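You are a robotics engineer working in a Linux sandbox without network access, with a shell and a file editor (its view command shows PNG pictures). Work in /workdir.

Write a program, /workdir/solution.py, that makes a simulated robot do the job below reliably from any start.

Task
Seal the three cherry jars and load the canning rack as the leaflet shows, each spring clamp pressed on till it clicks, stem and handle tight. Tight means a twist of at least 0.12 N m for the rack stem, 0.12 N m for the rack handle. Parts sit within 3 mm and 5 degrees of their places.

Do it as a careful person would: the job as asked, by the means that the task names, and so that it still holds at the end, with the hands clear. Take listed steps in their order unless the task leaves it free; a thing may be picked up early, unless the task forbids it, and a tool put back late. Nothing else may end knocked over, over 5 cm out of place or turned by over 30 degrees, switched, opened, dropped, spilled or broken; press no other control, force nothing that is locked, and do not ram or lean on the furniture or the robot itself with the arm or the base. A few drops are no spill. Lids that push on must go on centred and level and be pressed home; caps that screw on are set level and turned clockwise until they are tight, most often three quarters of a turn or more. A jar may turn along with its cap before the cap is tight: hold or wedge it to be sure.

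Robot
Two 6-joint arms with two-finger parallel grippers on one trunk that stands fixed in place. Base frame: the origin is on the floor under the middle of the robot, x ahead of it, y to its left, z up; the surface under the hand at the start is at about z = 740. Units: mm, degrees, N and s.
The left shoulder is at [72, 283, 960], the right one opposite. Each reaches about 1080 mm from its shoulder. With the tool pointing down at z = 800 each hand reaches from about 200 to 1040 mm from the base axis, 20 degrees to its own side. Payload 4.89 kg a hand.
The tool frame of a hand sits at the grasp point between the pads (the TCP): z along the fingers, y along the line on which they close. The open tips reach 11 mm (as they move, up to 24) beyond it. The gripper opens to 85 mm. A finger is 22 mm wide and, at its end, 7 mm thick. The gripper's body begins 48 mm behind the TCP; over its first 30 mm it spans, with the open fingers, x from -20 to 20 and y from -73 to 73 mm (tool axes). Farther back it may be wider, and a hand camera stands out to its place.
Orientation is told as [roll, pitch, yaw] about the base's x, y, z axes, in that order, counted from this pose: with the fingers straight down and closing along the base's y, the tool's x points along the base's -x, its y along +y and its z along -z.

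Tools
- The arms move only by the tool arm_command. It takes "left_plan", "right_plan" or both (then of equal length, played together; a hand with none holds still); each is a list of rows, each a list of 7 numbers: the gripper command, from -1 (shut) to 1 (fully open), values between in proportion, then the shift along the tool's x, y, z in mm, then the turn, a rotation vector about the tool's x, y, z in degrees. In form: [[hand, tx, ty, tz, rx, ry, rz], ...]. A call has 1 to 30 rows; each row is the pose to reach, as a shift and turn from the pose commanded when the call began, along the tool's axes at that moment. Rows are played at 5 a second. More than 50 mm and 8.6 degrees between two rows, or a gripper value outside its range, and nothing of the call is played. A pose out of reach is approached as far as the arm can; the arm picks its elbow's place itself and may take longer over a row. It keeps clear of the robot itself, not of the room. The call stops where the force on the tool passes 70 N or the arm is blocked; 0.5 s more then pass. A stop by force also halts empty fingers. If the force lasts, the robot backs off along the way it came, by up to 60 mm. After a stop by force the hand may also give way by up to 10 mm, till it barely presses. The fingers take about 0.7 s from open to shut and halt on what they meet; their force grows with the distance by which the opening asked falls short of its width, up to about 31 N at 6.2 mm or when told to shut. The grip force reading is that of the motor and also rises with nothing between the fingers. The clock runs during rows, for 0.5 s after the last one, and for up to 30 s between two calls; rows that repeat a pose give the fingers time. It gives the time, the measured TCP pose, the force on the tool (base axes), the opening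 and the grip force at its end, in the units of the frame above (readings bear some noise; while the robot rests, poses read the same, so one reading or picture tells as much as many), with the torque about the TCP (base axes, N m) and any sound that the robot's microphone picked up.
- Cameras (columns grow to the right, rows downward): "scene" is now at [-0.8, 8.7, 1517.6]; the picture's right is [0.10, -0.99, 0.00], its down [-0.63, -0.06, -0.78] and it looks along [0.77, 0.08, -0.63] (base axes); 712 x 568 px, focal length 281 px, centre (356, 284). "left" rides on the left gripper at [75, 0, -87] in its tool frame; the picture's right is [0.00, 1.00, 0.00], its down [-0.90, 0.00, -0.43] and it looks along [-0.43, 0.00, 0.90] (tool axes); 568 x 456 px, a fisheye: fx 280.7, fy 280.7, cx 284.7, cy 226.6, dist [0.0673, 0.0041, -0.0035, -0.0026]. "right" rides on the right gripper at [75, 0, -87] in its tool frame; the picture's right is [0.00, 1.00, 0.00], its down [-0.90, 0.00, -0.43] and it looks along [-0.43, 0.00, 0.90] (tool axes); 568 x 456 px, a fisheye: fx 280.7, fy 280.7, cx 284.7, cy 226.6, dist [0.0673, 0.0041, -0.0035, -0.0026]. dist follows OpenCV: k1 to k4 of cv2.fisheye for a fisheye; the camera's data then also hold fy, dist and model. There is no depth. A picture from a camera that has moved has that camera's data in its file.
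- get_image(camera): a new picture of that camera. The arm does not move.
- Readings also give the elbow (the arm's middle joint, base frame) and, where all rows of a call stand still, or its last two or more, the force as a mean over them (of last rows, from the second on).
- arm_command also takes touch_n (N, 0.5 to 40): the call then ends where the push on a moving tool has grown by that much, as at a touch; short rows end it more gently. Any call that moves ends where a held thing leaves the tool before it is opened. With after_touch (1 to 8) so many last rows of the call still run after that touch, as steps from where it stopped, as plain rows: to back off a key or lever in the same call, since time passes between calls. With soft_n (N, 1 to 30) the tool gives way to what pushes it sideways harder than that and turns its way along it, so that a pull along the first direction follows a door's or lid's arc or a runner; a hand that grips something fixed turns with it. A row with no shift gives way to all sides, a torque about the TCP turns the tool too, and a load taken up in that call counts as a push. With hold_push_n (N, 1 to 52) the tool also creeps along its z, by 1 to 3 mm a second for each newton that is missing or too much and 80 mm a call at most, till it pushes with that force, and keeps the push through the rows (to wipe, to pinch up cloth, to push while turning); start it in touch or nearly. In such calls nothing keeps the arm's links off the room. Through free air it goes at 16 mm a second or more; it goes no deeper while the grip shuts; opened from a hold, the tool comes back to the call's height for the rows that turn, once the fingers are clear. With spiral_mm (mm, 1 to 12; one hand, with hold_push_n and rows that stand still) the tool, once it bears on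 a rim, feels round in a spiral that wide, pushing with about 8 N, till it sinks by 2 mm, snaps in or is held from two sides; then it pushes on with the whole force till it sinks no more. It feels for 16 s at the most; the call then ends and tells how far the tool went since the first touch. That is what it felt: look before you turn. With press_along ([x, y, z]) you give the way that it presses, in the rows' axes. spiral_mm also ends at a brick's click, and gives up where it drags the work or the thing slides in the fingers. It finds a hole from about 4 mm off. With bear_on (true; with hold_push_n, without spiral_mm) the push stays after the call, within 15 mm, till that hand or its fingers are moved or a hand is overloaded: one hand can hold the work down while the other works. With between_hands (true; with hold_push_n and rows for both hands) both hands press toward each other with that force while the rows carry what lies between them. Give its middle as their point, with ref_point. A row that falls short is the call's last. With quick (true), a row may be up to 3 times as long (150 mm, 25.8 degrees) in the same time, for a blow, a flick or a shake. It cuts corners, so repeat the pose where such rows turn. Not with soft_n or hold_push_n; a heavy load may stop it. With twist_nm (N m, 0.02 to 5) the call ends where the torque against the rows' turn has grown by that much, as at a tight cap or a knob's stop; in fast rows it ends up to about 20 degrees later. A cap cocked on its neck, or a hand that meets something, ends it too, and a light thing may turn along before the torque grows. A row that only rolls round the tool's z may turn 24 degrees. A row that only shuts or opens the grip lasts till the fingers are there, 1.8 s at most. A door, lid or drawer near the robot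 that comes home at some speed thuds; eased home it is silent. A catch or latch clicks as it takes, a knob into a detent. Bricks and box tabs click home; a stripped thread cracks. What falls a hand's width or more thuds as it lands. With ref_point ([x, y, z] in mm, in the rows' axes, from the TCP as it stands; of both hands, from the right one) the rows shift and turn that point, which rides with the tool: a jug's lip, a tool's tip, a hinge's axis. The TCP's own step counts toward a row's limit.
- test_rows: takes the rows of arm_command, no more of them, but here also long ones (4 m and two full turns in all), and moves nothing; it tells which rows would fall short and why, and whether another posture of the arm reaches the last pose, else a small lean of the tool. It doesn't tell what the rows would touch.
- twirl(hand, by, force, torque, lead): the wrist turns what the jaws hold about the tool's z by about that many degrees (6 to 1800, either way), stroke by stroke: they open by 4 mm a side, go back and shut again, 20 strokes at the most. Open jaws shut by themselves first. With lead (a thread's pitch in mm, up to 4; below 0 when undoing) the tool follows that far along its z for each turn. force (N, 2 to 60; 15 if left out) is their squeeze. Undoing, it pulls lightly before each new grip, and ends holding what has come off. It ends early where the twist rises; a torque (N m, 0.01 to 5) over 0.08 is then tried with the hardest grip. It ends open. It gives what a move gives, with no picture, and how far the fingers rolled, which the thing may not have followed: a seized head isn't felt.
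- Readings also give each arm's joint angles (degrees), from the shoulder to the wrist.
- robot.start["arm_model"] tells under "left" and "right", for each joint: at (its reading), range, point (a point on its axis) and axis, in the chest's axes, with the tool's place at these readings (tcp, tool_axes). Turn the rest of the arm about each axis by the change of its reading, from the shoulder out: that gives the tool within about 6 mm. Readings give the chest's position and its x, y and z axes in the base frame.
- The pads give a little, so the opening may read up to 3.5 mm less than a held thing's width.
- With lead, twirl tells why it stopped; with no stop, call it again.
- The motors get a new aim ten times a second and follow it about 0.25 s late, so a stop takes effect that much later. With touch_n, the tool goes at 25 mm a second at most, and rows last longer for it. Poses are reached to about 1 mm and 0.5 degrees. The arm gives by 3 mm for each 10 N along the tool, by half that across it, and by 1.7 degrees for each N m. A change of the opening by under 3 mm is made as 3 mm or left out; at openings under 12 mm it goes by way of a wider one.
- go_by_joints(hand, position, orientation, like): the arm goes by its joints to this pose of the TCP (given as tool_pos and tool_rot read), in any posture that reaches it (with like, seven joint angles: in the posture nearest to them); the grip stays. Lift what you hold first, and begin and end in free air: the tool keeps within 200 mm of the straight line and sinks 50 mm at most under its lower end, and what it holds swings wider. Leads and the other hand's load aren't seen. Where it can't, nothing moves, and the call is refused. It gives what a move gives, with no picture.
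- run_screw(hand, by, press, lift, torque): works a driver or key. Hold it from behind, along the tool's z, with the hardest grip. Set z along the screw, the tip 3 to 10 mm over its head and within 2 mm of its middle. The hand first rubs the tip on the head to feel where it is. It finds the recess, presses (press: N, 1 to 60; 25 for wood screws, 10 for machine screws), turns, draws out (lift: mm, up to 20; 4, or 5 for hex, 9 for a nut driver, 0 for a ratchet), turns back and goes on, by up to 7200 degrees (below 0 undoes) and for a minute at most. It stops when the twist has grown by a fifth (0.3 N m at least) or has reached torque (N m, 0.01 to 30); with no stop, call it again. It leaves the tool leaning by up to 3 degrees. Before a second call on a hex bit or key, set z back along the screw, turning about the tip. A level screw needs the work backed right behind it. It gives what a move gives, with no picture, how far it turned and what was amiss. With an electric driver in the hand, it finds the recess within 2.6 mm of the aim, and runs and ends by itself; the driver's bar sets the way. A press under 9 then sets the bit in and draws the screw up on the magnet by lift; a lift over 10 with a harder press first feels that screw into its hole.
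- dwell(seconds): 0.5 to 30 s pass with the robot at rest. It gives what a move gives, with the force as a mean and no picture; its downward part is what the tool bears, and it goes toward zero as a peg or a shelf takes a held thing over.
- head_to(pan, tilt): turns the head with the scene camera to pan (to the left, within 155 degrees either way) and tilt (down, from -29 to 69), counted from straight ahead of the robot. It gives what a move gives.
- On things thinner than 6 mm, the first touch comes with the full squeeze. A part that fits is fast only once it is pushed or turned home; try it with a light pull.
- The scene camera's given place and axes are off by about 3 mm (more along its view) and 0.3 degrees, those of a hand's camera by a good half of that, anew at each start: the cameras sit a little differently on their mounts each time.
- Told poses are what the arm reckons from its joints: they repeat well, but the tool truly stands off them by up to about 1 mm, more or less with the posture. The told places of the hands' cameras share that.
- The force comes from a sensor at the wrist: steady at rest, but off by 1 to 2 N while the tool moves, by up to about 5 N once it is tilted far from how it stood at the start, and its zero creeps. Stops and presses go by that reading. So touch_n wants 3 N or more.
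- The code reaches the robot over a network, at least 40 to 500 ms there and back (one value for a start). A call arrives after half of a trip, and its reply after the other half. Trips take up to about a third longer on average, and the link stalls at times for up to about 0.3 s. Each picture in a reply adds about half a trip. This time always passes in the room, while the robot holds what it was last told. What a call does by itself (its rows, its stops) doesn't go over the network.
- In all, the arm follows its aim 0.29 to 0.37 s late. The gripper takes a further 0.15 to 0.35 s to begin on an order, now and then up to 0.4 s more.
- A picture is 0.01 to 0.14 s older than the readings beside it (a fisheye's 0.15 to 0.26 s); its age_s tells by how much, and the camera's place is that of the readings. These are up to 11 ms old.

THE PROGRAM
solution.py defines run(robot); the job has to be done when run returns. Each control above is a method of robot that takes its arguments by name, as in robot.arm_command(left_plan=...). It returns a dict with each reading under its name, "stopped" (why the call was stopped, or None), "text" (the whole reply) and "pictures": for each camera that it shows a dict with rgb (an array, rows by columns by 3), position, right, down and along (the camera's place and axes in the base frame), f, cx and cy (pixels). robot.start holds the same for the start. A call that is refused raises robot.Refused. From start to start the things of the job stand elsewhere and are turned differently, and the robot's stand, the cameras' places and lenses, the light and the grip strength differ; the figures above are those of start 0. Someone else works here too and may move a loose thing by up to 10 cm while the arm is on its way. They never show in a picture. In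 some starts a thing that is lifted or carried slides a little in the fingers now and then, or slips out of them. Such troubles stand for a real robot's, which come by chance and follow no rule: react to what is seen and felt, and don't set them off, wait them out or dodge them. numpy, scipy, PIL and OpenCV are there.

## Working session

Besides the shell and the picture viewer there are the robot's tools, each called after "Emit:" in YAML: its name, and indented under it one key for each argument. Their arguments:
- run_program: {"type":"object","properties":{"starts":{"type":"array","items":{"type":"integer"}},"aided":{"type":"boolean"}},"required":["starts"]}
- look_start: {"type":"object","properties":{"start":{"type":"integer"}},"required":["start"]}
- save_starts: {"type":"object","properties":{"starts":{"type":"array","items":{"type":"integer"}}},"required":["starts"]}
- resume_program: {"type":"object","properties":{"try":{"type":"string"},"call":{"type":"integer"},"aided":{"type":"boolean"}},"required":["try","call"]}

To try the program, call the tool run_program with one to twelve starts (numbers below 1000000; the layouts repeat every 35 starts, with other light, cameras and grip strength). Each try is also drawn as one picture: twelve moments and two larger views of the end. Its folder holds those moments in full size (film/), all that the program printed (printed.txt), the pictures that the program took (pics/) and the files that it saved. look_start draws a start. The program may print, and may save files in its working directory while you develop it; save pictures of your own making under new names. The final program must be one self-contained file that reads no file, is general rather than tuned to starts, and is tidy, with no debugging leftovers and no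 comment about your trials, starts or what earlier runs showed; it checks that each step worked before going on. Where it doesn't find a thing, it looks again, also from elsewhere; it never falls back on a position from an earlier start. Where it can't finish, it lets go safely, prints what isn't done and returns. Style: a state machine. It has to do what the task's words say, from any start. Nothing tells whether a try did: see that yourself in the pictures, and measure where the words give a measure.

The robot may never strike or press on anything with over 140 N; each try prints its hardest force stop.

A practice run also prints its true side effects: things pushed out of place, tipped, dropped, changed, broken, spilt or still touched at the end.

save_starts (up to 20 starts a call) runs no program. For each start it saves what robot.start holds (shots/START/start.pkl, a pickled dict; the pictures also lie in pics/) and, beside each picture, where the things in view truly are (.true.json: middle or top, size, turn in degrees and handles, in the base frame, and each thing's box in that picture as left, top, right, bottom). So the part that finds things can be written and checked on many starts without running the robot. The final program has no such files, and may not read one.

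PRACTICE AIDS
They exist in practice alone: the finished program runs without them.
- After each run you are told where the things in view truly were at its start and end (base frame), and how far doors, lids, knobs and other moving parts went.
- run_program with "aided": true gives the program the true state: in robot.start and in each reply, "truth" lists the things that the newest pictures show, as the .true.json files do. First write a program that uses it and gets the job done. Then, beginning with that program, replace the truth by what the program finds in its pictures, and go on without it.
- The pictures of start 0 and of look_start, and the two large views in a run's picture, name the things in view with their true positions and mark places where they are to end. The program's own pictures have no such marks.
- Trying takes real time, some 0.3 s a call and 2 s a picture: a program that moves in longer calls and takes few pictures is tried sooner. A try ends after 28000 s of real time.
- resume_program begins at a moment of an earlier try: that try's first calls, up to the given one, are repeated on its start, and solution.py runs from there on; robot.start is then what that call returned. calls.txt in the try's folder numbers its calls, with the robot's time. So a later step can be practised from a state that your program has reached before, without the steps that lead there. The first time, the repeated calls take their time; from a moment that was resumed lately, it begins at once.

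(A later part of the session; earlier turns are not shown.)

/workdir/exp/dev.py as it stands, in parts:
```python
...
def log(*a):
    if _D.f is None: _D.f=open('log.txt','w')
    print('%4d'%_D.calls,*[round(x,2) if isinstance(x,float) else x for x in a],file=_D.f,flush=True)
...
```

```bash
cd /workdir; cat > lg.sh <<'E'
#!/bin/bash
# lg.sh RUN FROM TO [grep -v pattern]
awk -v a=$2 -v b=$3 '$1>=a && $1<=b' runs/$1/log.txt | grep -v "${4:-push 12\|push 25}" | sed 's/stopped in row [0-9]* //; s/; the comm.*//' | cut -c1-140
E
chmod +x lg.sh; ./lg.sh 023_start1 44 520 "push 12\|push 25\|grasped\| release\|==" | head -75
```

```text
  44 stock wh71 ha78 st71 cl66 cl66 cl56
  44 stock ja49 ja40 ja35 ri67 ri66 ri58 li55 li52 li50
  49 GRASP rack hold 0 lean 0 cost 8 roll -20
  54   STOP (left hand): the held thing left the tool
  54 RECOVER <run_path>.Failed: the rack slipped out of the fingers
  61 GRASP rack hold 0 lean 0 cost 8 roll -20
  70   touch [604.2   9.4 747.3] short 8.3 F [ 0.3 -0.9 -5.1]
  87 lens left [-0.8 -1.8  1.7] [ 1.2 -6.1  1.6]
 100 lens right [-0.1  1.3  3.4] [ 0.3 -1.6 -1.1]
 103  seen #37 stem [ 926.2 -209.9  748. ] t0 y-1 s0.49
 106  seen #38 stem [ 926.3 -210.   748. ] t0 y-0 s0.68
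 106 GRASP stem hold 0 lean 0 cost 8 roll -115
 125  inhand d [ 3.5 -0.1  2. ] r [ 0.  -0.1 -0. ] s 0.12<-0.07 rack [605.5   9.1] jar 
 125 INSERT #40 stem [605.5   9.1 757.5] t0 y1 s0.00
 127   touch [605.6   8.  777.4] short 10.4 F [0.7 1.4 0.3]
 127 RECOVER <run_path>.Failed: the stem met something over its place
 131   touch [ 569.3 -285.1  758.7] short 12.3 F [ 0.3  0.3 -1.2]
 132   HEARD : thud
 156 stock wh70 ha56 st69 cl53 cl46 cl45
 159  seen #51 stem [ 480.4 -301.9  750.5] t90 y23 s0.57
 162  seen #52 stem [ 479.8 -302.1  750.5] t90 y24 s0.65
 162 GRASP stem hold 0 lean 35 cost 90 roll 36
 172  inhand d [ 3.4  0.1 -2.3] r [0.1 5.8 0.1] s 0.56<-0.34 rack [605.5   9.2] jar 
 172 INSERT #54 stem [605.5   9.2 757.5] t0 y81 s0.00
 182   touch [604.8   9.8 758. ] short 4.5 F [-2.6 -1.  -0.7]
 189  confirm #56 stem [604.2  12.7 757.4] t3 y77 s0.43 d [-1.3  3.6 -0.1] dyaw -4
 222   STOP (right hand): the torque grew by the amount asked
 243   STOP (right hand): the torque grew by the amount asked
 261   STOP (right hand): the torque grew by the amount asked
 279   STOP (right hand): the torque grew by the amount asked
 297   STOP (right hand): the torque grew by the amount asked
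 333 stock ja43 ja41 ja40 ri56 ri53 ri51 li58 li54 li51
 336  seen #67 jar [677.3 418.6 748. ] t0 y3 s0.56
 339  seen #68 jar [677.3 418.7 748. ] t0 y6 s0.53
 339 GRASP jar hold 0 lean 0 cost 8 roll 12
 350  inhand d [ 0.5 -0.2  7.1] r [-0.   1.8 -0. ] s 0.46<-0.32 rack [604.4   9.5] jar 
 350 INSERT #70 jar [576.7  55.9 746.5] t0 y-14 s0.00
 353   touch [576.3  55.6 753.7] short 11.2 F [ 0.3 -1.6 -0.9]
 354   push 10 rows 2 [571.   56.  818.5] roll -7 F [-1.5 -9.7  8.3] M [15. -4.  3.] op 54.8 n, tilt: [-4.8, 38.5]
 361   touch [578.9  56.4 753.9] short 11.4 F [ 0.2 -1.9 -0.7]
 368   touch [577.5  56.8 753.5] short 11.0 F [ 0.6 -1.8 -1.1]
 374   touch [575.8  57.2 762. ] short 19.5 F [ 1.3 -2.6 -1.2]
 386   touch [571.4  55.8 753.3] short 10.8 F [-0.1 -1.7 -1.3]
 392   touch [576.6  54.6 762.6] short 20.1 F [-2.5 -0.9  0.4]
 393   touch [577.5  54.3 763.3] short 2.3 F [ 0.  -1.1 -0.7]
 393 RECOVER <run_path>.Failed: the jar met something over its place
 399   touch [570.1 303.7 746.4] short 14.3 F [ 0.3 -1.6 -1.5]
 423 stock ja44 ja39 ja36 ri50 ri49 ri47 li58 li54 li48
 426  seen #81 jar [568.1 304.3 740. ] t0 y-0 s0.51
 429  seen #82 jar [567.8 304.3 740. ] t0 y-4 s0.51
 429 GRASP jar hold 0 lean 0 cost 8 roll 2
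 441  inhand d [ 0.2 -0.3  1.5] r [-0.2  2.3 -0.1] s 0.42<-0.35 rack [600.9   9. ] jar 
 441 INSERT #84 jar [573.   55.2 746.5] t0 y-29 s0.00
 444   touch [573.2  55.7 746.9] short 4.4 F [ 0.2 -2.2 -1.6]
 451  confirm #86 jar [573.8  55.8 746.7] t1 y-28 s0.51 d [0.8 0.6 0.2] dyaw 1
 455  seen #87 jar [787.1 389.6 748. ] t0 y-17 s0.55
 458  seen #88 jar [787.1 389.9 748. ] t0 y-20 s0.50
 458 GRASP jar hold 0 lean 0 cost 8 roll 38
 465   HEARD : thud
 465   STOP (left hand): the held thing left the tool
 465 RECOVER <run_path>.Failed: the jar slipped out of the fingers
 488 stock ja41 ja34 ri59 ri53 ri53 li63 li53 li52
 491  seen #99 jar [781.1 381.  748. ] t0 y-4 s0.52
 494  seen #100 jar [780.9 381.2 748. ] t0 y-11 s0.48
 494 GRASP jar hold 0 lean 0 cost 8 roll 8
 508  inhand d [-0.  -0.1  1.5] r [-0.2  2.4  0. ] s 0.43<-0.41 rack [601.    9.3] jar 
 508 INSERT #102 jar [574.9 -38.  746.5] t0 y1 s0.00
 511   touch [574.6 -38.1 749.5] short 7.0 F [-0.1 -3.2 -2. ]
 519  confirm #104 jar [574.1 -38.6 744.8] t2 y4 s0.48 d [-0.8 -0.7 -1.7] dyaw 2
```

```bash
cd /workdir; ./lg.sh 023_start1 520 720 "push 12\|push 25\|grasped\|==" | head -42; ./lg.sh 023_start1 222 232 xxx; echo; ./lg.sh 023_start19 0 999 xxx| grep "inhand\|confirm\|push 10\|GRASP cl\|GRASP ja\|RECOV\|seen.*clamp\|stock" | cut -c1-110; sed -n '52,56p' runs/023_start6/calls.txt | cut -c1-200
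```

```text
 522  seen #105 jar [954.2 457.5 765.9] t88 y-173 s0.34
 526  seen #106 jar [953.9 457.3 765.9] t88 y-173 s0.36
 526 GRASP jar hold 1 lean 45 cost 36 roll -66
 536   touch [569.9 304.  740.7] short 8.6 F [ 2.9 -2.3 -1.1]
 536  release jar [569.9 304.  740.7] t0 y146 s0.00 lean 43 F [ 2.9 -2.3 -1.1]
 542  seen #107 jar [570.1 304.4 740. ] t0 y146 s0.48
 545  seen #108 jar [569.8 304.4 740. ] t0 y145 s0.47
 545 GRASP jar hold 0 lean 0 cost 8 roll -58
 556  inhand d [ 4.1 -0.2  0.2] r [0.3 5.7 0. ] s 0.40<-0.40 rack [600.8   8.8] jar 
 556 INSERT #110 jar [654.8   9.9 746.5] t0 y121 s0.00
 559   touch [655.2   9.3 747.2] short 4.7 F [ 0.8 -2.6 -1.8]
 559  release jar [655.2   9.3 747.2] t0 y121 s0.00 lean 1 F [ 0.8 -2.6 -1.8]
 565  confirm #112 jar [652.9  10.9 746.3] t3 y121 s0.55 d [-1.9  1.  -0.2] dyaw -0
 568  seen #113 ring [724.3 304.5 756. ] t0 y-180 s0.53
 571  seen #114 ring [724.1 304.5 756. ] t0 y180 s0.54
 571 GRASP ring hold 0 lean 0 cost 12 roll 2
 582  inhand d [-0.3 -0.   0.2] r [0.  5.9 0. ] s 0.30<-0.20 rack [601.    8.8] jar [0.3 0.3]
 582 INSERT #116 ring [572.7  55.1 813. ] t0 y121 s0.00
 588   touch [572.6  55.2 814.1] short 4.9 F [ 0.9 -1.8  2.4]
 588  release ring [572.6  55.2 814.1] t0 y121 s0.00 lean 1 F [ 0.9 -1.8  2.4]
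 595  confirm #118 ring [572.3  54.6 812. ] t1 y121 s0.73 d [-0.5 -0.5 -1. ] dyaw 0
 599  seen #119 ring [824.  304.9 756. ] t0 y-180 s0.63
 602  seen #120 ring [823.9 304.9 756. ] t0 y-180 s0.65
 602 GRASP ring hold 0 lean 0 cost 12 roll 1
 617  inhand d [0.7 0.  1. ] r [ 0.   4.1 -0. ] s 0.36<-0.21 rack [600.7   8.7] jar [-0.6  1. ]
 617 INSERT #122 ring [574.1 -39.6 813. ] t0 y-119 s0.00
 630   touch [573.5 -39.6 813.3] short 4.4 F [ 0.8 -2.7  1.6]
 630  release ring [573.5 -39.6 813.3] t0 y-119 s0.00 lean 0 F [ 0.8 -2.7  1.6]
 637  confirm #124 ring [573.9 -38.8 812.5] t1 y-119 s0.67 d [-0.2  0.8 -0.5] dyaw -0
 641  seen #125 ring [924.4 304.5 756. ] t0 y-180 s0.59
 644  seen #126 ring [924.2 304.5 756. ] t0 y180 s0.57
 644 GRASP ring hold 0 lean 0 cost 12 roll 2
 654  inhand d [ 0.4 -0.   0.8] r [ 0.   3.7 -0. ] s 0.32<-0.07 rack [601.    8.9] jar [-0.5 -1.5]
 654 INSERT #128 ring [656.6  10.2 813. ] t0 y1 s0.00
 657   touch [656.8  10.1 813. ] short 3.9 F [ 0.1 -2.1  0.6]
 657  release ring [656.8  10.1 813. ] t0 y1 s0.00 lean 0 F [ 0.1 -2.1  0.6]
 664  confirm #130 ring [655.5  10.  811.7] t1 y2 s0.63 d [-1.  -0.2 -1.3] dyaw 0
 668  seen #131 lid [724.2 217.4 748. ] t0 y0 s0.65
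 671  seen #132 lid [724.3 217.2 748. ] t0 y2 s0.66
 671 GRASP lid hold 0 lean 0 cost 8 roll 144
 684  inhand d [ 0.8 -0.1  0.1] r [-0.2 -0.4  0. ] s 0.68<-0.41 rack [601.    9.1] jar [0.8 1.2]
 684 INSERT #134 lid [571.7  55.4 815. ] t0 y46 s0.00
 222   STOP (right hand): the torque grew by the amount asked
 222   push 12 rows 22 [604.7   9.4 830.5] roll 119 F [ 0.7 -0.1  0.8] M [  4.  14. -19.] op 22.8 
 223   push 25 rows 5 [604.7   9.5 830.5] roll 119 F [-4.9 -3.6 23.7] M [-14.  29.  13.] op 22.8 
 224   push 25 rows 5 [604.7   9.5 830.3] roll 120 F [-6.2 -4.2 25.1] M [-5. 18. 12.] op 22.8 
 225   push 25 rows 5 [604.8   9.5 830. ] roll 121 F [-6.  -4.3 25.4] M [-9. 16. 11.] op 22.8 
 226   push 25 rows 5 [604.6   9.9 829.6] roll 122 F [-5.4 -4.  23.6] M [-7. 22. 10.] op 22.8 
 227   push 25 rows 5 [604.6  10.  829.4] roll 123 F [-5.3 -4.2 25.9] M [-7. 29.  8.] op 22.8 
 228   push 25 rows 5 [604.7  10.  829.2] roll 123 F [-5.6 -4.2 23.3] M [-6. 13.  6.] op 22.8 
 229   push 25 rows 5 [604.8   9.9 829.1] roll 124 F [-5.9 -3.8 25.2] M [-15.  20.   6.] op 22.8 
 230   push 25 rows 5 [604.8   9.9 828.9] roll 125 F [-5.6 -3.7 25. ] M [-11.  20.   5.] op 22.8 
 231   push 25 rows 5 [604.8   9.9 828.7] roll 126 F [-5.7 -4.3 24.9] M [-4. 22.  3.] op 22.8 
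 232   push 25 rows 5 [604.7   9.9 828.3] roll 127 F [-4.2 -0.9 23.4] M [-5. 23.  2.] op 22.8 

  44 stock wh66 ha79 st69 cl49 cl48 cl48
  44 stock ja51 ja49 ja48 ri75 ri70 ri69 li64 li62 li62
 112  inhand d [-0.3  0.   2.2] r [-0.  -0.9  0. ] s 0.66<-0.19 rack [604.9  57.8] jar 
 124  confirm #40 stem [604.4  57.8 756.6] t0 y-0 s0.71 d [-0.5  0.  -0.9] dyaw -0
 189 GRASP jar hold 0 lean 12 cost 14 roll 15
 208 GRASP jar hold 0 lean 0 cost 8 roll 8
 220  inhand d [ 0.6 -0.2  2.2] r [ 0.1  3.  -0.1] s 0.45<-0.42 rack [603.   59.3] jar 
 240  confirm #48 jar [577.6 107.6 745.7] t1 y-34 s0.51 d [-0.4  0.4 -0.8] dyaw -2
 247 GRASP jar hold 0 lean 0 cost 8 roll 28
 260  inhand d [0.9 0.1 1.4] r [ 0.1  3.3 -0.1] s 0.45<-0.48 rack [603.3  59.6] jar 
 280  confirm #54 jar [574.5  13.8 746.9] t0 y28 s0.63 d [ 0.2 -0.3  0.4] dyaw 1
 287 GRASP jar hold 0 lean 0 cost 8 roll -35
 298  inhand d [-0.5  0.5  1.3] r [ 0.1  1.4 -0. ] s 0.46<-0.34 rack [603.1  59.8] jar 
 307  confirm #60 jar [655.2  57.3 746.9] t2 y14 s0.60 d [-1.8 -0.1  0.4] dyaw 2
 324  inhand d [-1.1  0.  -1.1] r [-0.   3.2  0. ] s 0.19<-0.27 rack [603.2  59.3] jar [0.3 0.3]
 334  confirm #66 ring [577.8 107.  811.8] t1 y117 s0.78 d [-0.1 -0.4 -1.2] dyaw -0
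 353  inhand d [-0.3 -0.  -0.4] r [-0.  1.  0.] s 0.40<-0.18 rack [603.1  59.5] jar [-0.6  0.1]
 364  confirm #72 ring [575.   13.9 811.7] t1 y-123 s0.74 d [ 0.8  0.5 -1.3] dyaw -0
 383  inhand d [-0.4 -0.  -0.7] r [-0.   0.2  0. ] s 0.34<-0.15 rack [603.4  59.7] jar [ 0.2 -0.4]
 401  confirm #78 ring [657.4  58.8 812.7] t2 y-4 s0.68 d [-0.2  1.1 -0.3] dyaw -2
 421  inhand d [-0.6  0.   1. ] r [-0.   0.4 -0. ] s 0.76<-0.67 rack [603.6  59.7] jar [0.9 0.6]
 432  confirm #84 lid [578.  108.3 815.4] t1 y-47 s0.67 d [0.4 0.2 0.4] dyaw 1
 449  inhand d [-0.2  0.2  0.3] r [-0.1 -1.3  0. ] s 0.74<-0.72 rack [603.6  59.7] jar [-0.3  0. ]
 458  confirm #90 lid [574.4  13.8 814.5] t2 y-18 s0.73 d [-0.2 -0.1 -0.5] dyaw 0
 505  inhand d [-0.6  0.2  0.6] r [-0.3 -0.9 -0. ] s 0.69<-0.65 rack [603.3  59.8] jar [ 0.8 -1.2]
 517  confirm #98 lid [657.6  58.3 815.2] t1 y-32 s0.79 d [-0.4 -0.4  0.2] dyaw 1
 521  seen #99 clamp [ 716.2 -105.7  752.5] t90 y114 s0.60
 524  seen #100 clamp [ 716.7 -106.   752.3] t90 y115 s0.49
 524 GRASP clamp hold 2 lean 12 cost 26 roll 84
 539  seen #101 clamp [ 549.8 -239.   747. ] t90 y99 s0.56
 542  seen #102 clamp [ 549.6 -239.2  747. ] t90 y99 s0.55
 542 GRASP clamp hold 1 lean 45 cost 36 roll -2
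 562  seen #103 clamp [ 570.8 -237.2  740. ] t0 y50 s0.68
 565  seen #104 clamp [ 570.7 -237.2  740. ] t0 y50 s0.69
 565 GRASP clamp hold 0 lean 0 cost 8 roll -44
 575  inhand d [-1.4 -0.1 -0.9] r [-0.4 -2.5 -1. ] s 0.50<-0.26 rack [604.4  59.1] jar [ 0.6 -0.2]
 592  confirm #108 clamp [579.6 106.9 802.3] t0 y28 s0.76 d [ 0.4 -0.7 -3.2] dyaw 0
 602  seen #109 clamp [ 820.7 -146.   755. ] t90 y162 s0.58
 605  seen #110 clamp [ 820.7 -146.   755. ] t90 y163 s0.57
 605 GRASP clamp hold 1 lean 0 cost 26 roll -61
 621  seen #111 NOT clamp [ 559.5 -254.1  746.5] t90 y150 s0.00
 644 stock wh69 ha72 cl56 cl53
 648  seen #122 clamp [ 585.6 -229.5  747. ] t90 y-120 s0.50
 651  seen #123 clamp [ 585.6 -229.4  747. ] t90 y-120 s0.55
 651 GRASP clamp hold 1 lean 45 cost 36 roll 42
 666  seen #124 clamp [ 570.7 -237.6  740. ] t0 y-150 s0.63
 669  seen #125 clamp [ 570.8 -237.6  740. ] t0 y-150 s0.69
 669 GRASP clamp hold 0 lean 0 cost 8 roll -25
 683  inhand d [-1.5 -0.1 -0.7] r [-0.5 -2.8 -1.2] s 0.50<-0.28 rack [604.5  58.8] jar [-0.4 -0. ]
 696  confirm #129 clamp [577.   12.5 803.4] t3 y-152 s0.74 d [ 1.3 -0.4 -2.1] dyaw 0
 707  seen #130 clamp [ 830.1 -174.3  755. ] t90 y-38 s0.59
 707 RECOVER <run_path>.Failed: there is no room to take the clamp
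 730 stock wh70 ha74 cl51
 733  seen #141 clamp [ 830.2 -173.8  755. ] t90 y-38 s0.57
 733 RECOVER <run_path>.Failed: there is no room to take the clamp
 756 stock wh73 ha78 cl50
 760  seen #152 clamp [ 830.3 -173.9  755. ] t90 y-38 s0.57
 760 RECOVER <run_path>.Failed: there is no room to take the clamp
52 90.4 s arm_command
53 91.9 s arm_command
54 93.3 s arm_command
55 94.9 s arm_command
56 96.3 s arm_command
```

```bash
cd /workdir && ls && wc -l src/*.py && cat mk.sh lg.sh
```

```text
__pycache__
dev
exp
lg.sh
mk.sh
pics
runs
shots
solution.py
src
start0
tab.py
v
   83 src/10_head.py
  125 src/20_arm.py
  122 src/30_camera.py
  225 src/40_fit.py
  106 src/45_parts.py
   82 src/50_rack.py
  279 src/55_find.py
  168 src/60_plan.py
  249 src/70_bench.py
  263 src/80_job.py
 1702 total
#!/bin/bash
# mk.sh [final | RUN CALL]
cd /workdir; if [ "$1" = final ]; then cat src/*.py > solution.py; else cat src/*.py exp/dev.py > solution.py; [ -n "$2" ] && sed -i "s/^RESUME=None/RESUME=('$1',$2)/" solution.py; fi; python3 -m py_compile solution.py
#!/bin/bash
# lg.sh RUN FROM TO [grep -v pattern]
awk -v a=$2 -v b=$3 '$1>=a && $1<=b' runs/$1/log.txt | grep -v "${4:-push 12\|push 25}" | sed 's/stopped in row [0-9]* //; s/; the comm.*//' | cut -c1-140
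```

```bash
cd /workdir && cat src/10_head.py src/20_arm.py src/30_camera.py
```

```text
"""Seal three cherry jars and load the canning rack.

Lengths are in mm, angles in degrees, forces in N, all in the robot's base frame.
"""
import math
from collections import Counter
from dataclasses import dataclass, field
from enum import Enum
from functools import lru_cache

import cv2
import numpy as np
from scipy import ndimage
from scipy.optimize import least_squares, linprog
from scipy.spatial.transform import Rotation

# --------------------------------------------------------------------------- geometry

X, Y, Z = np.eye(3)
FINGERS_DOWN = np.diag([-1.0, 1.0, -1.0])


def vec(*values):
    return np.array(values, float)


def unit(v):
    return v / (np.linalg.norm(v, axis=-1, keepdims=True) + 1e-12)


def heading(angle):
    """The level unit vector at this angle from the base's x."""
    return vec(math.cos(math.radians(angle)), math.sin(math.radians(angle)), 0)


def bearing(v):
    return math.degrees(math.atan2(v[1], v[0]))


def wrap(angle, period=360):
    return (angle + period / 2) % period - period / 2


def at_height(p, z):
    return vec(p[0], p[1], z)


def apart(p, q):
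    """The level distance between two points."""
    return math.hypot(p[0] - q[0], p[1] - q[1])


def turn(axis, angle):
    return Rotation.from_rotvec(np.asarray(axis, float) * angle, degrees=True).as_matrix()


def turn_vector(R):
    return Rotation.from_matrix(R).as_rotvec(degrees=True)


def angle_between(a, b):
    return math.degrees(math.acos(np.clip(unit(a) @ unit(b), -1, 1)))


def angle_apart(R, Q):
    """The angle of the rotation between two orientations."""
    return math.degrees(math.acos(np.clip((np.sum(R * Q) - 1) / 2, -1, 1)))


def swing(a, b):
    """The shortest rotation that takes direction a to direction b."""
    return turn(unit(np.cross(a, b)), angle_between(a, b))


def tool_axes(yaw, lean=0.0, toward=0.0):
    """Fingers down at this yaw, then leant so that they point toward that bearing."""
    return turn(heading(toward - 90), lean) @ turn(Z, yaw) @ FINGERS_DOWN


class Failed(Exception):
    """A step did not work out; the state machine decides what to try next."""


# --------------------------------------------------------------------------- arms

CAMERA_ON_TOOL = vec(75, 0, -87)
ROLL_LIMIT = 172
OPEN = 85
STILL = np.zeros(3), np.zeros(3)


def tip_reach(opening):
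    """How far the fingertips reach beyond the TCP."""
    return float(np.interp(opening, [0, 22, 40, 60, 75, 85], [24.3, 24, 22.3, 18.8, 14.6, 11]))


class Arm:
    """One arm: its kinematics, straight moves, gripper and camera."""

    def __init__(self, robot, side):
        self.robot, self.side = robot, side
        self.sign = 1 if side == 'left' else -1
        self.base = vec(60, 420 * self.sign, 960)
        self.lens = np.zeros(6)
        self.load = self.hold = None     # what the hand holds, in the tool's frame, and by which hold
        self.read(robot.start)
        self.width = OPEN

    def read(self, reply):
        def value(name):
            return np.array(reply[f'{self.side}_{name}'], float)
        self.p = value('tool_pos')
        self.R = Rotation.from_euler('xyz', value('tool_rot'), degrees=True).as_matrix() @ FINGERS_DOWN
        self.force, self.moment = value('contact_force'), value('moment')
        self.opening, self.squeeze = float(value('opening')), float(value('finger_force'))
        self.stopped, self.text = reply.get('stopped') or '', reply.get('text', '')

    def wrist(self, p, along):
        """The first wrist joint's place, the arm's span to it, and the axis of the second."""
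        centre = p - 242 * along - self.base
        azimuth = bearing(centre) + self.sign * math.degrees(math.asin(min(1, 134 / math.hypot(*centre[:2]))))
        axis = unit(np.cross(along, heading(azimuth + 90)))
        joint = centre - 100 * axis
        return joint + self.base, math.hypot(joint @ heading(azimuth), joint[2]), axis

    def roll(self, p, R):
        axis = self.wrist(p, R[:, 2])[2]
        return math.degrees(math.atan2(axis @ R[:, 1], -axis @ R[:, 0]))

    def with_roll(self, p, along, roll):
        axis = self.wrist(p, along)[2]
        return np.column_stack([-axis, np.cross(axis, along), along]) @ turn(Z, roll)

    def reaches(self, p, R, spare=0.0):
        joint, span, _ = self.wrist(p, R[:, 2])
        return (260 < span < 808 - spare and joint[2] > TABLE + 100
                and abs(self.roll(p, R)) < ROLL_LIMIT - spare / 4)

    def play(self, poses, **options):
        """Plays rows given as (shift, turn vector) in the tool's axes."""
        grip = float(np.clip(self.width / 42.5 - 1, -1, 1))
        rows = [[grip, *map(float, shift), *map(float, spin)] for shift, spin in poses]
        self.read(self.robot.arm_command(**{f'{self.side}_plan': rows}, **options))
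        if self.load and 'left the tool' in self.stopped:
            name, self.load = self.load.kind.name, None
            raise Failed(f'the {name} slipped out of the fingers')

    def line(self, start, end, step):
        """Poses along the straight line between two poses, on which the wrist rolls within its range."""
        rolls = self.roll(*start), self.roll(*end)
        tilt = turn_vector(swing(start[1][:, 2], end[1][:, 2]))
        count = max(1, math.ceil(np.linalg.norm(end[0] - start[0]) / step))
        while True:
            poses = [start]
            for t in np.arange(1, count + 1) / count:
                q = start[0] + t * (end[0] - start[0])
                poses.append((q, self.with_roll(q, turn(tilt, t) @ start[1][:, 2], np.interp(t, [0, 1], rolls))))
            widest = max(angle_apart(a[1], b[1]) for a, b in zip(poses, poses[1:]))
            if widest < 8.3:
                return poses[1:]
            count = math.ceil(count * widest / 8.2)

    def glide(self, p, R=None, step=45, rest=0, **options):
        """Goes straight to a pose. Returns False if a stop ended the move."""
        R = self.R if R is None else R
        for _ in range(8):
            poses = self.line((self.p, self.R), (p, R), step)
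            last = len(poses) <= 20
            poses = poses[:20] + [poses[-1]] * (rest if last else 0)
            self.play([(self.R.T @ (q - self.p), turn_vector(self.R.T @ Q)) for q, Q in poses], **options)
            if self.stopped:
                return False
            if np.linalg.norm(poses[-1][0] - self.p) > 25:
                break
            if last:
                return True
        raise Failed(f'the {self.side} arm does not reach {np.round(p)}')

    def move(self, p, R=None, **options):
        """Goes straight to a pose through free air."""
        if not self.glide(p, R, **options):
            raise Failed(f'the {self.side} arm was stopped: {self.stopped}')

    def line_up(self, p, R, tolerance=0.35):
        """Nudges the tool until it stands right over a point, as the joints stick a little."""
        for _ in range(10):
            if apart(self.p, p) < tolerance and angle_apart(self.R, R) < 0.7:
                break
            self.move(self.p + 0.7 * (p - self.p), R if angle_apart(self.R, R) > 0.5 else None)

    def feel_down(self, p, R, step=2.0, force=4.0):
        """Goes down to a pose, and tells whether a touch ended that."""
        return not self.glide(p, R, step, touch_n=force)

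    def jaws(self, width):
        self.width = width
        if width > 0:
            self.load = None
        self.play([STILL] * 2)

    def picture(self):
        return Picture(self.robot.get_image(camera=self.side)['pictures'][self.side], self)

    @property
    def held(self):
        return self.load.carried_by(self.p, self.R)


# --------------------------------------------------------------------------- pictures

TABLE = 740.0
BOARD_TOP = TABLE + 8


def box(xs, ys, zs):
    return np.array([(x, y, z) for x in xs for y in ys for z in zs], float)


def finger_shapes(opening):
    """The corners of the pads and links of both fingers, in the tool's frame."""
    tip, face = tip_reach(opening), opening / 2
    pad = box((-11, 11), (face, face + 8), (tip - 38, tip))
    links = np.vstack([box((-14, 14), (face - 1, face + 31), (tip - 58, tip - 35)), box((-20, 20), (8, 68), (-80,))])
    return [shape * (1, side, 1) for shape in (pad, links) for side in (1, -1)]


class Picture:
    """A picture of a hand's fisheye camera, with the part that the gripper leaves free."""

    def __init__(self, data, arm):
        self.arm, self.tool_p, self.tool_R = arm, arm.p, arm.R
        self.rgb = data['rgb']
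        self.told_position = vec(*data['position'])
        self.told_axes = np.array([data['right'], data['down'], data['along']], float)
        self.focal = vec(data['f'], data.get('fy', data['f']))
        self.centre, self.distortion = vec(data['cx'], data['cy']), data['dist']
        self.mount(arm.lens)
        rows, columns = np.indices(self.rgb.shape[:2])
        free = ((np.hypot(columns - data['cx'], rows - data['cy']) < 305) & (rows < 380)).astype(np.uint8)
        for shape in finger_shapes(arm.opening):
            corners = self.project(arm.p + shape @ arm.R.T)
            cv2.fillConvexPoly(free, cv2.convexHull(corners.astype(np.int32)), 0)
        self.free = cv2.erode(free, np.ones((9, 9)), borderType=cv2.BORDER_CONSTANT, borderValue=0)
        self.brightness = float(np.percentile(self.rgb.max(2)[self.free > 0], 70))

    def mount(self, lens):
        """Corrects the told camera pose by a shift and a turn in the camera's own axes."""
        self.position = self.told_position + lens[:3] @ self.told_axes
        self.axes = turn(lens[3:6], 1) @ self.told_axes

    def project(self, points):
        q = (points - self.position) @ self.axes.T
        radius = np.hypot(q[..., 0], q[..., 1]) + 1e-9
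        theta = np.minimum(np.arctan2(radius, q[..., 2]), 1.5)
        k, t2 = self.distortion, theta * theta
        bent = theta * (1 + t2 * (k[0] + t2 * (k[1] + t2 * (k[2] + t2 * k[3]))))
        return self.centre + self.focal * q[..., :2] * (bent / radius)[..., None]

    def colours(self, pixels):
        """The colours at a two-dimensional array of pixel positions."""
        return cv2.remap(self.rgb.astype(np.float32), pixels.astype(np.float32), None, cv2.INTER_CUBIC).clip(0, 255)

    def shows(self, pixels):
        columns = np.clip(np.rint(pixels[..., 0]), 0, self.free.shape[1] - 1).astype(int)
        rows = np.clip(np.rint(pixels[..., 1]), 0, self.free.shape[0] - 1).astype(int)
        return self.free[rows, columns] > 0


class Map:
    """A level grid onto which pictures are projected; its rows run along x, its columns along y."""

    def __init__(self, low, high, cell):
        self.low, self.cell = vec(*low[:2]), cell
        self.shape = tuple(np.ceil((vec(*high[:2]) - self.low) / cell).astype(int))
        self.xy = self.low + np.moveaxis(np.indices(self.shape), 0, -1) * cell

    def fuse(self, pictures, z, cue):
        """The mean of cue(top-down colours, picture) over the pictures, near and steep views counting most."""
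        points = np.dstack([self.xy, np.full(self.shape, z)])
        total, weights = 0, np.full(self.shape + (1,), 0.02, np.float32)
        for picture in pictures:
            pixels = picture.project(points)
            sight = points - picture.position
            steepness = np.abs(sight[..., 2]) / np.linalg.norm(sight, axis=2)
            weight = (picture.shows(pixels) * steepness ** 6).astype(np.float32)[..., None]
            if weight.max() > 0.02:
                total = total + weight * np.atleast_3d(cue(picture.colours(pixels), picture))
                weights += weight
        return (total / weights).astype(np.float32)

    def match(self, layers, template, yaws):
        """Slides a template over the layers. Returns the best score of each cell and its yaw.

        template(yaw) gives level offsets and, for each, the layer to read.
        """
        pad = math.ceil(max(np.abs(template(yaw)[0]).max() for yaw in yaws) / self.cell) + 1
        padded = [np.pad(layers[..., k], pad) for k in range(layers.shape[2])]
        best, best_yaw = np.full(self.shape, -1e9, np.float32), np.zeros(self.shape, np.float32)
        for yaw in yaws:
            offsets, channels = template(yaw)
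            score = np.zeros(self.shape, np.float32)
            for (i, j), k in zip(np.rint(offsets[:, :2] / self.cell).astype(int) + pad, channels):
                score += padded[k][i:i + self.shape[0], j:j + self.shape[1]]
            score /= len(offsets)
            best_yaw[score > best] = yaw
            np.maximum(best, score, out=best)
        return best, best_yaw

    def peaks(self, score, spacing, floor, count):
        """The cells of the highest peaks that stand at least `spacing` apart."""
        score, found = score.copy(), []
        while len(found) < count and score.max() > floor:
            cell = np.unravel_index(score.argmax(), score.shape)
            found.append(cell)
            score[np.linalg.norm(self.xy - self.xy[cell], axis=2) < spacing] = -1e9
        return found


def ramp(value, low, high):
    return np.clip((value - low) / (high - low), 0, 1)


def log_ratio(rgb, a, b):
    return np.log((rgb[..., a] + 8) / (rgb[..., b] + 8))


def blur(image, sigma):
    return cv2.GaussianBlur(image, (0, 0), sigma)
```

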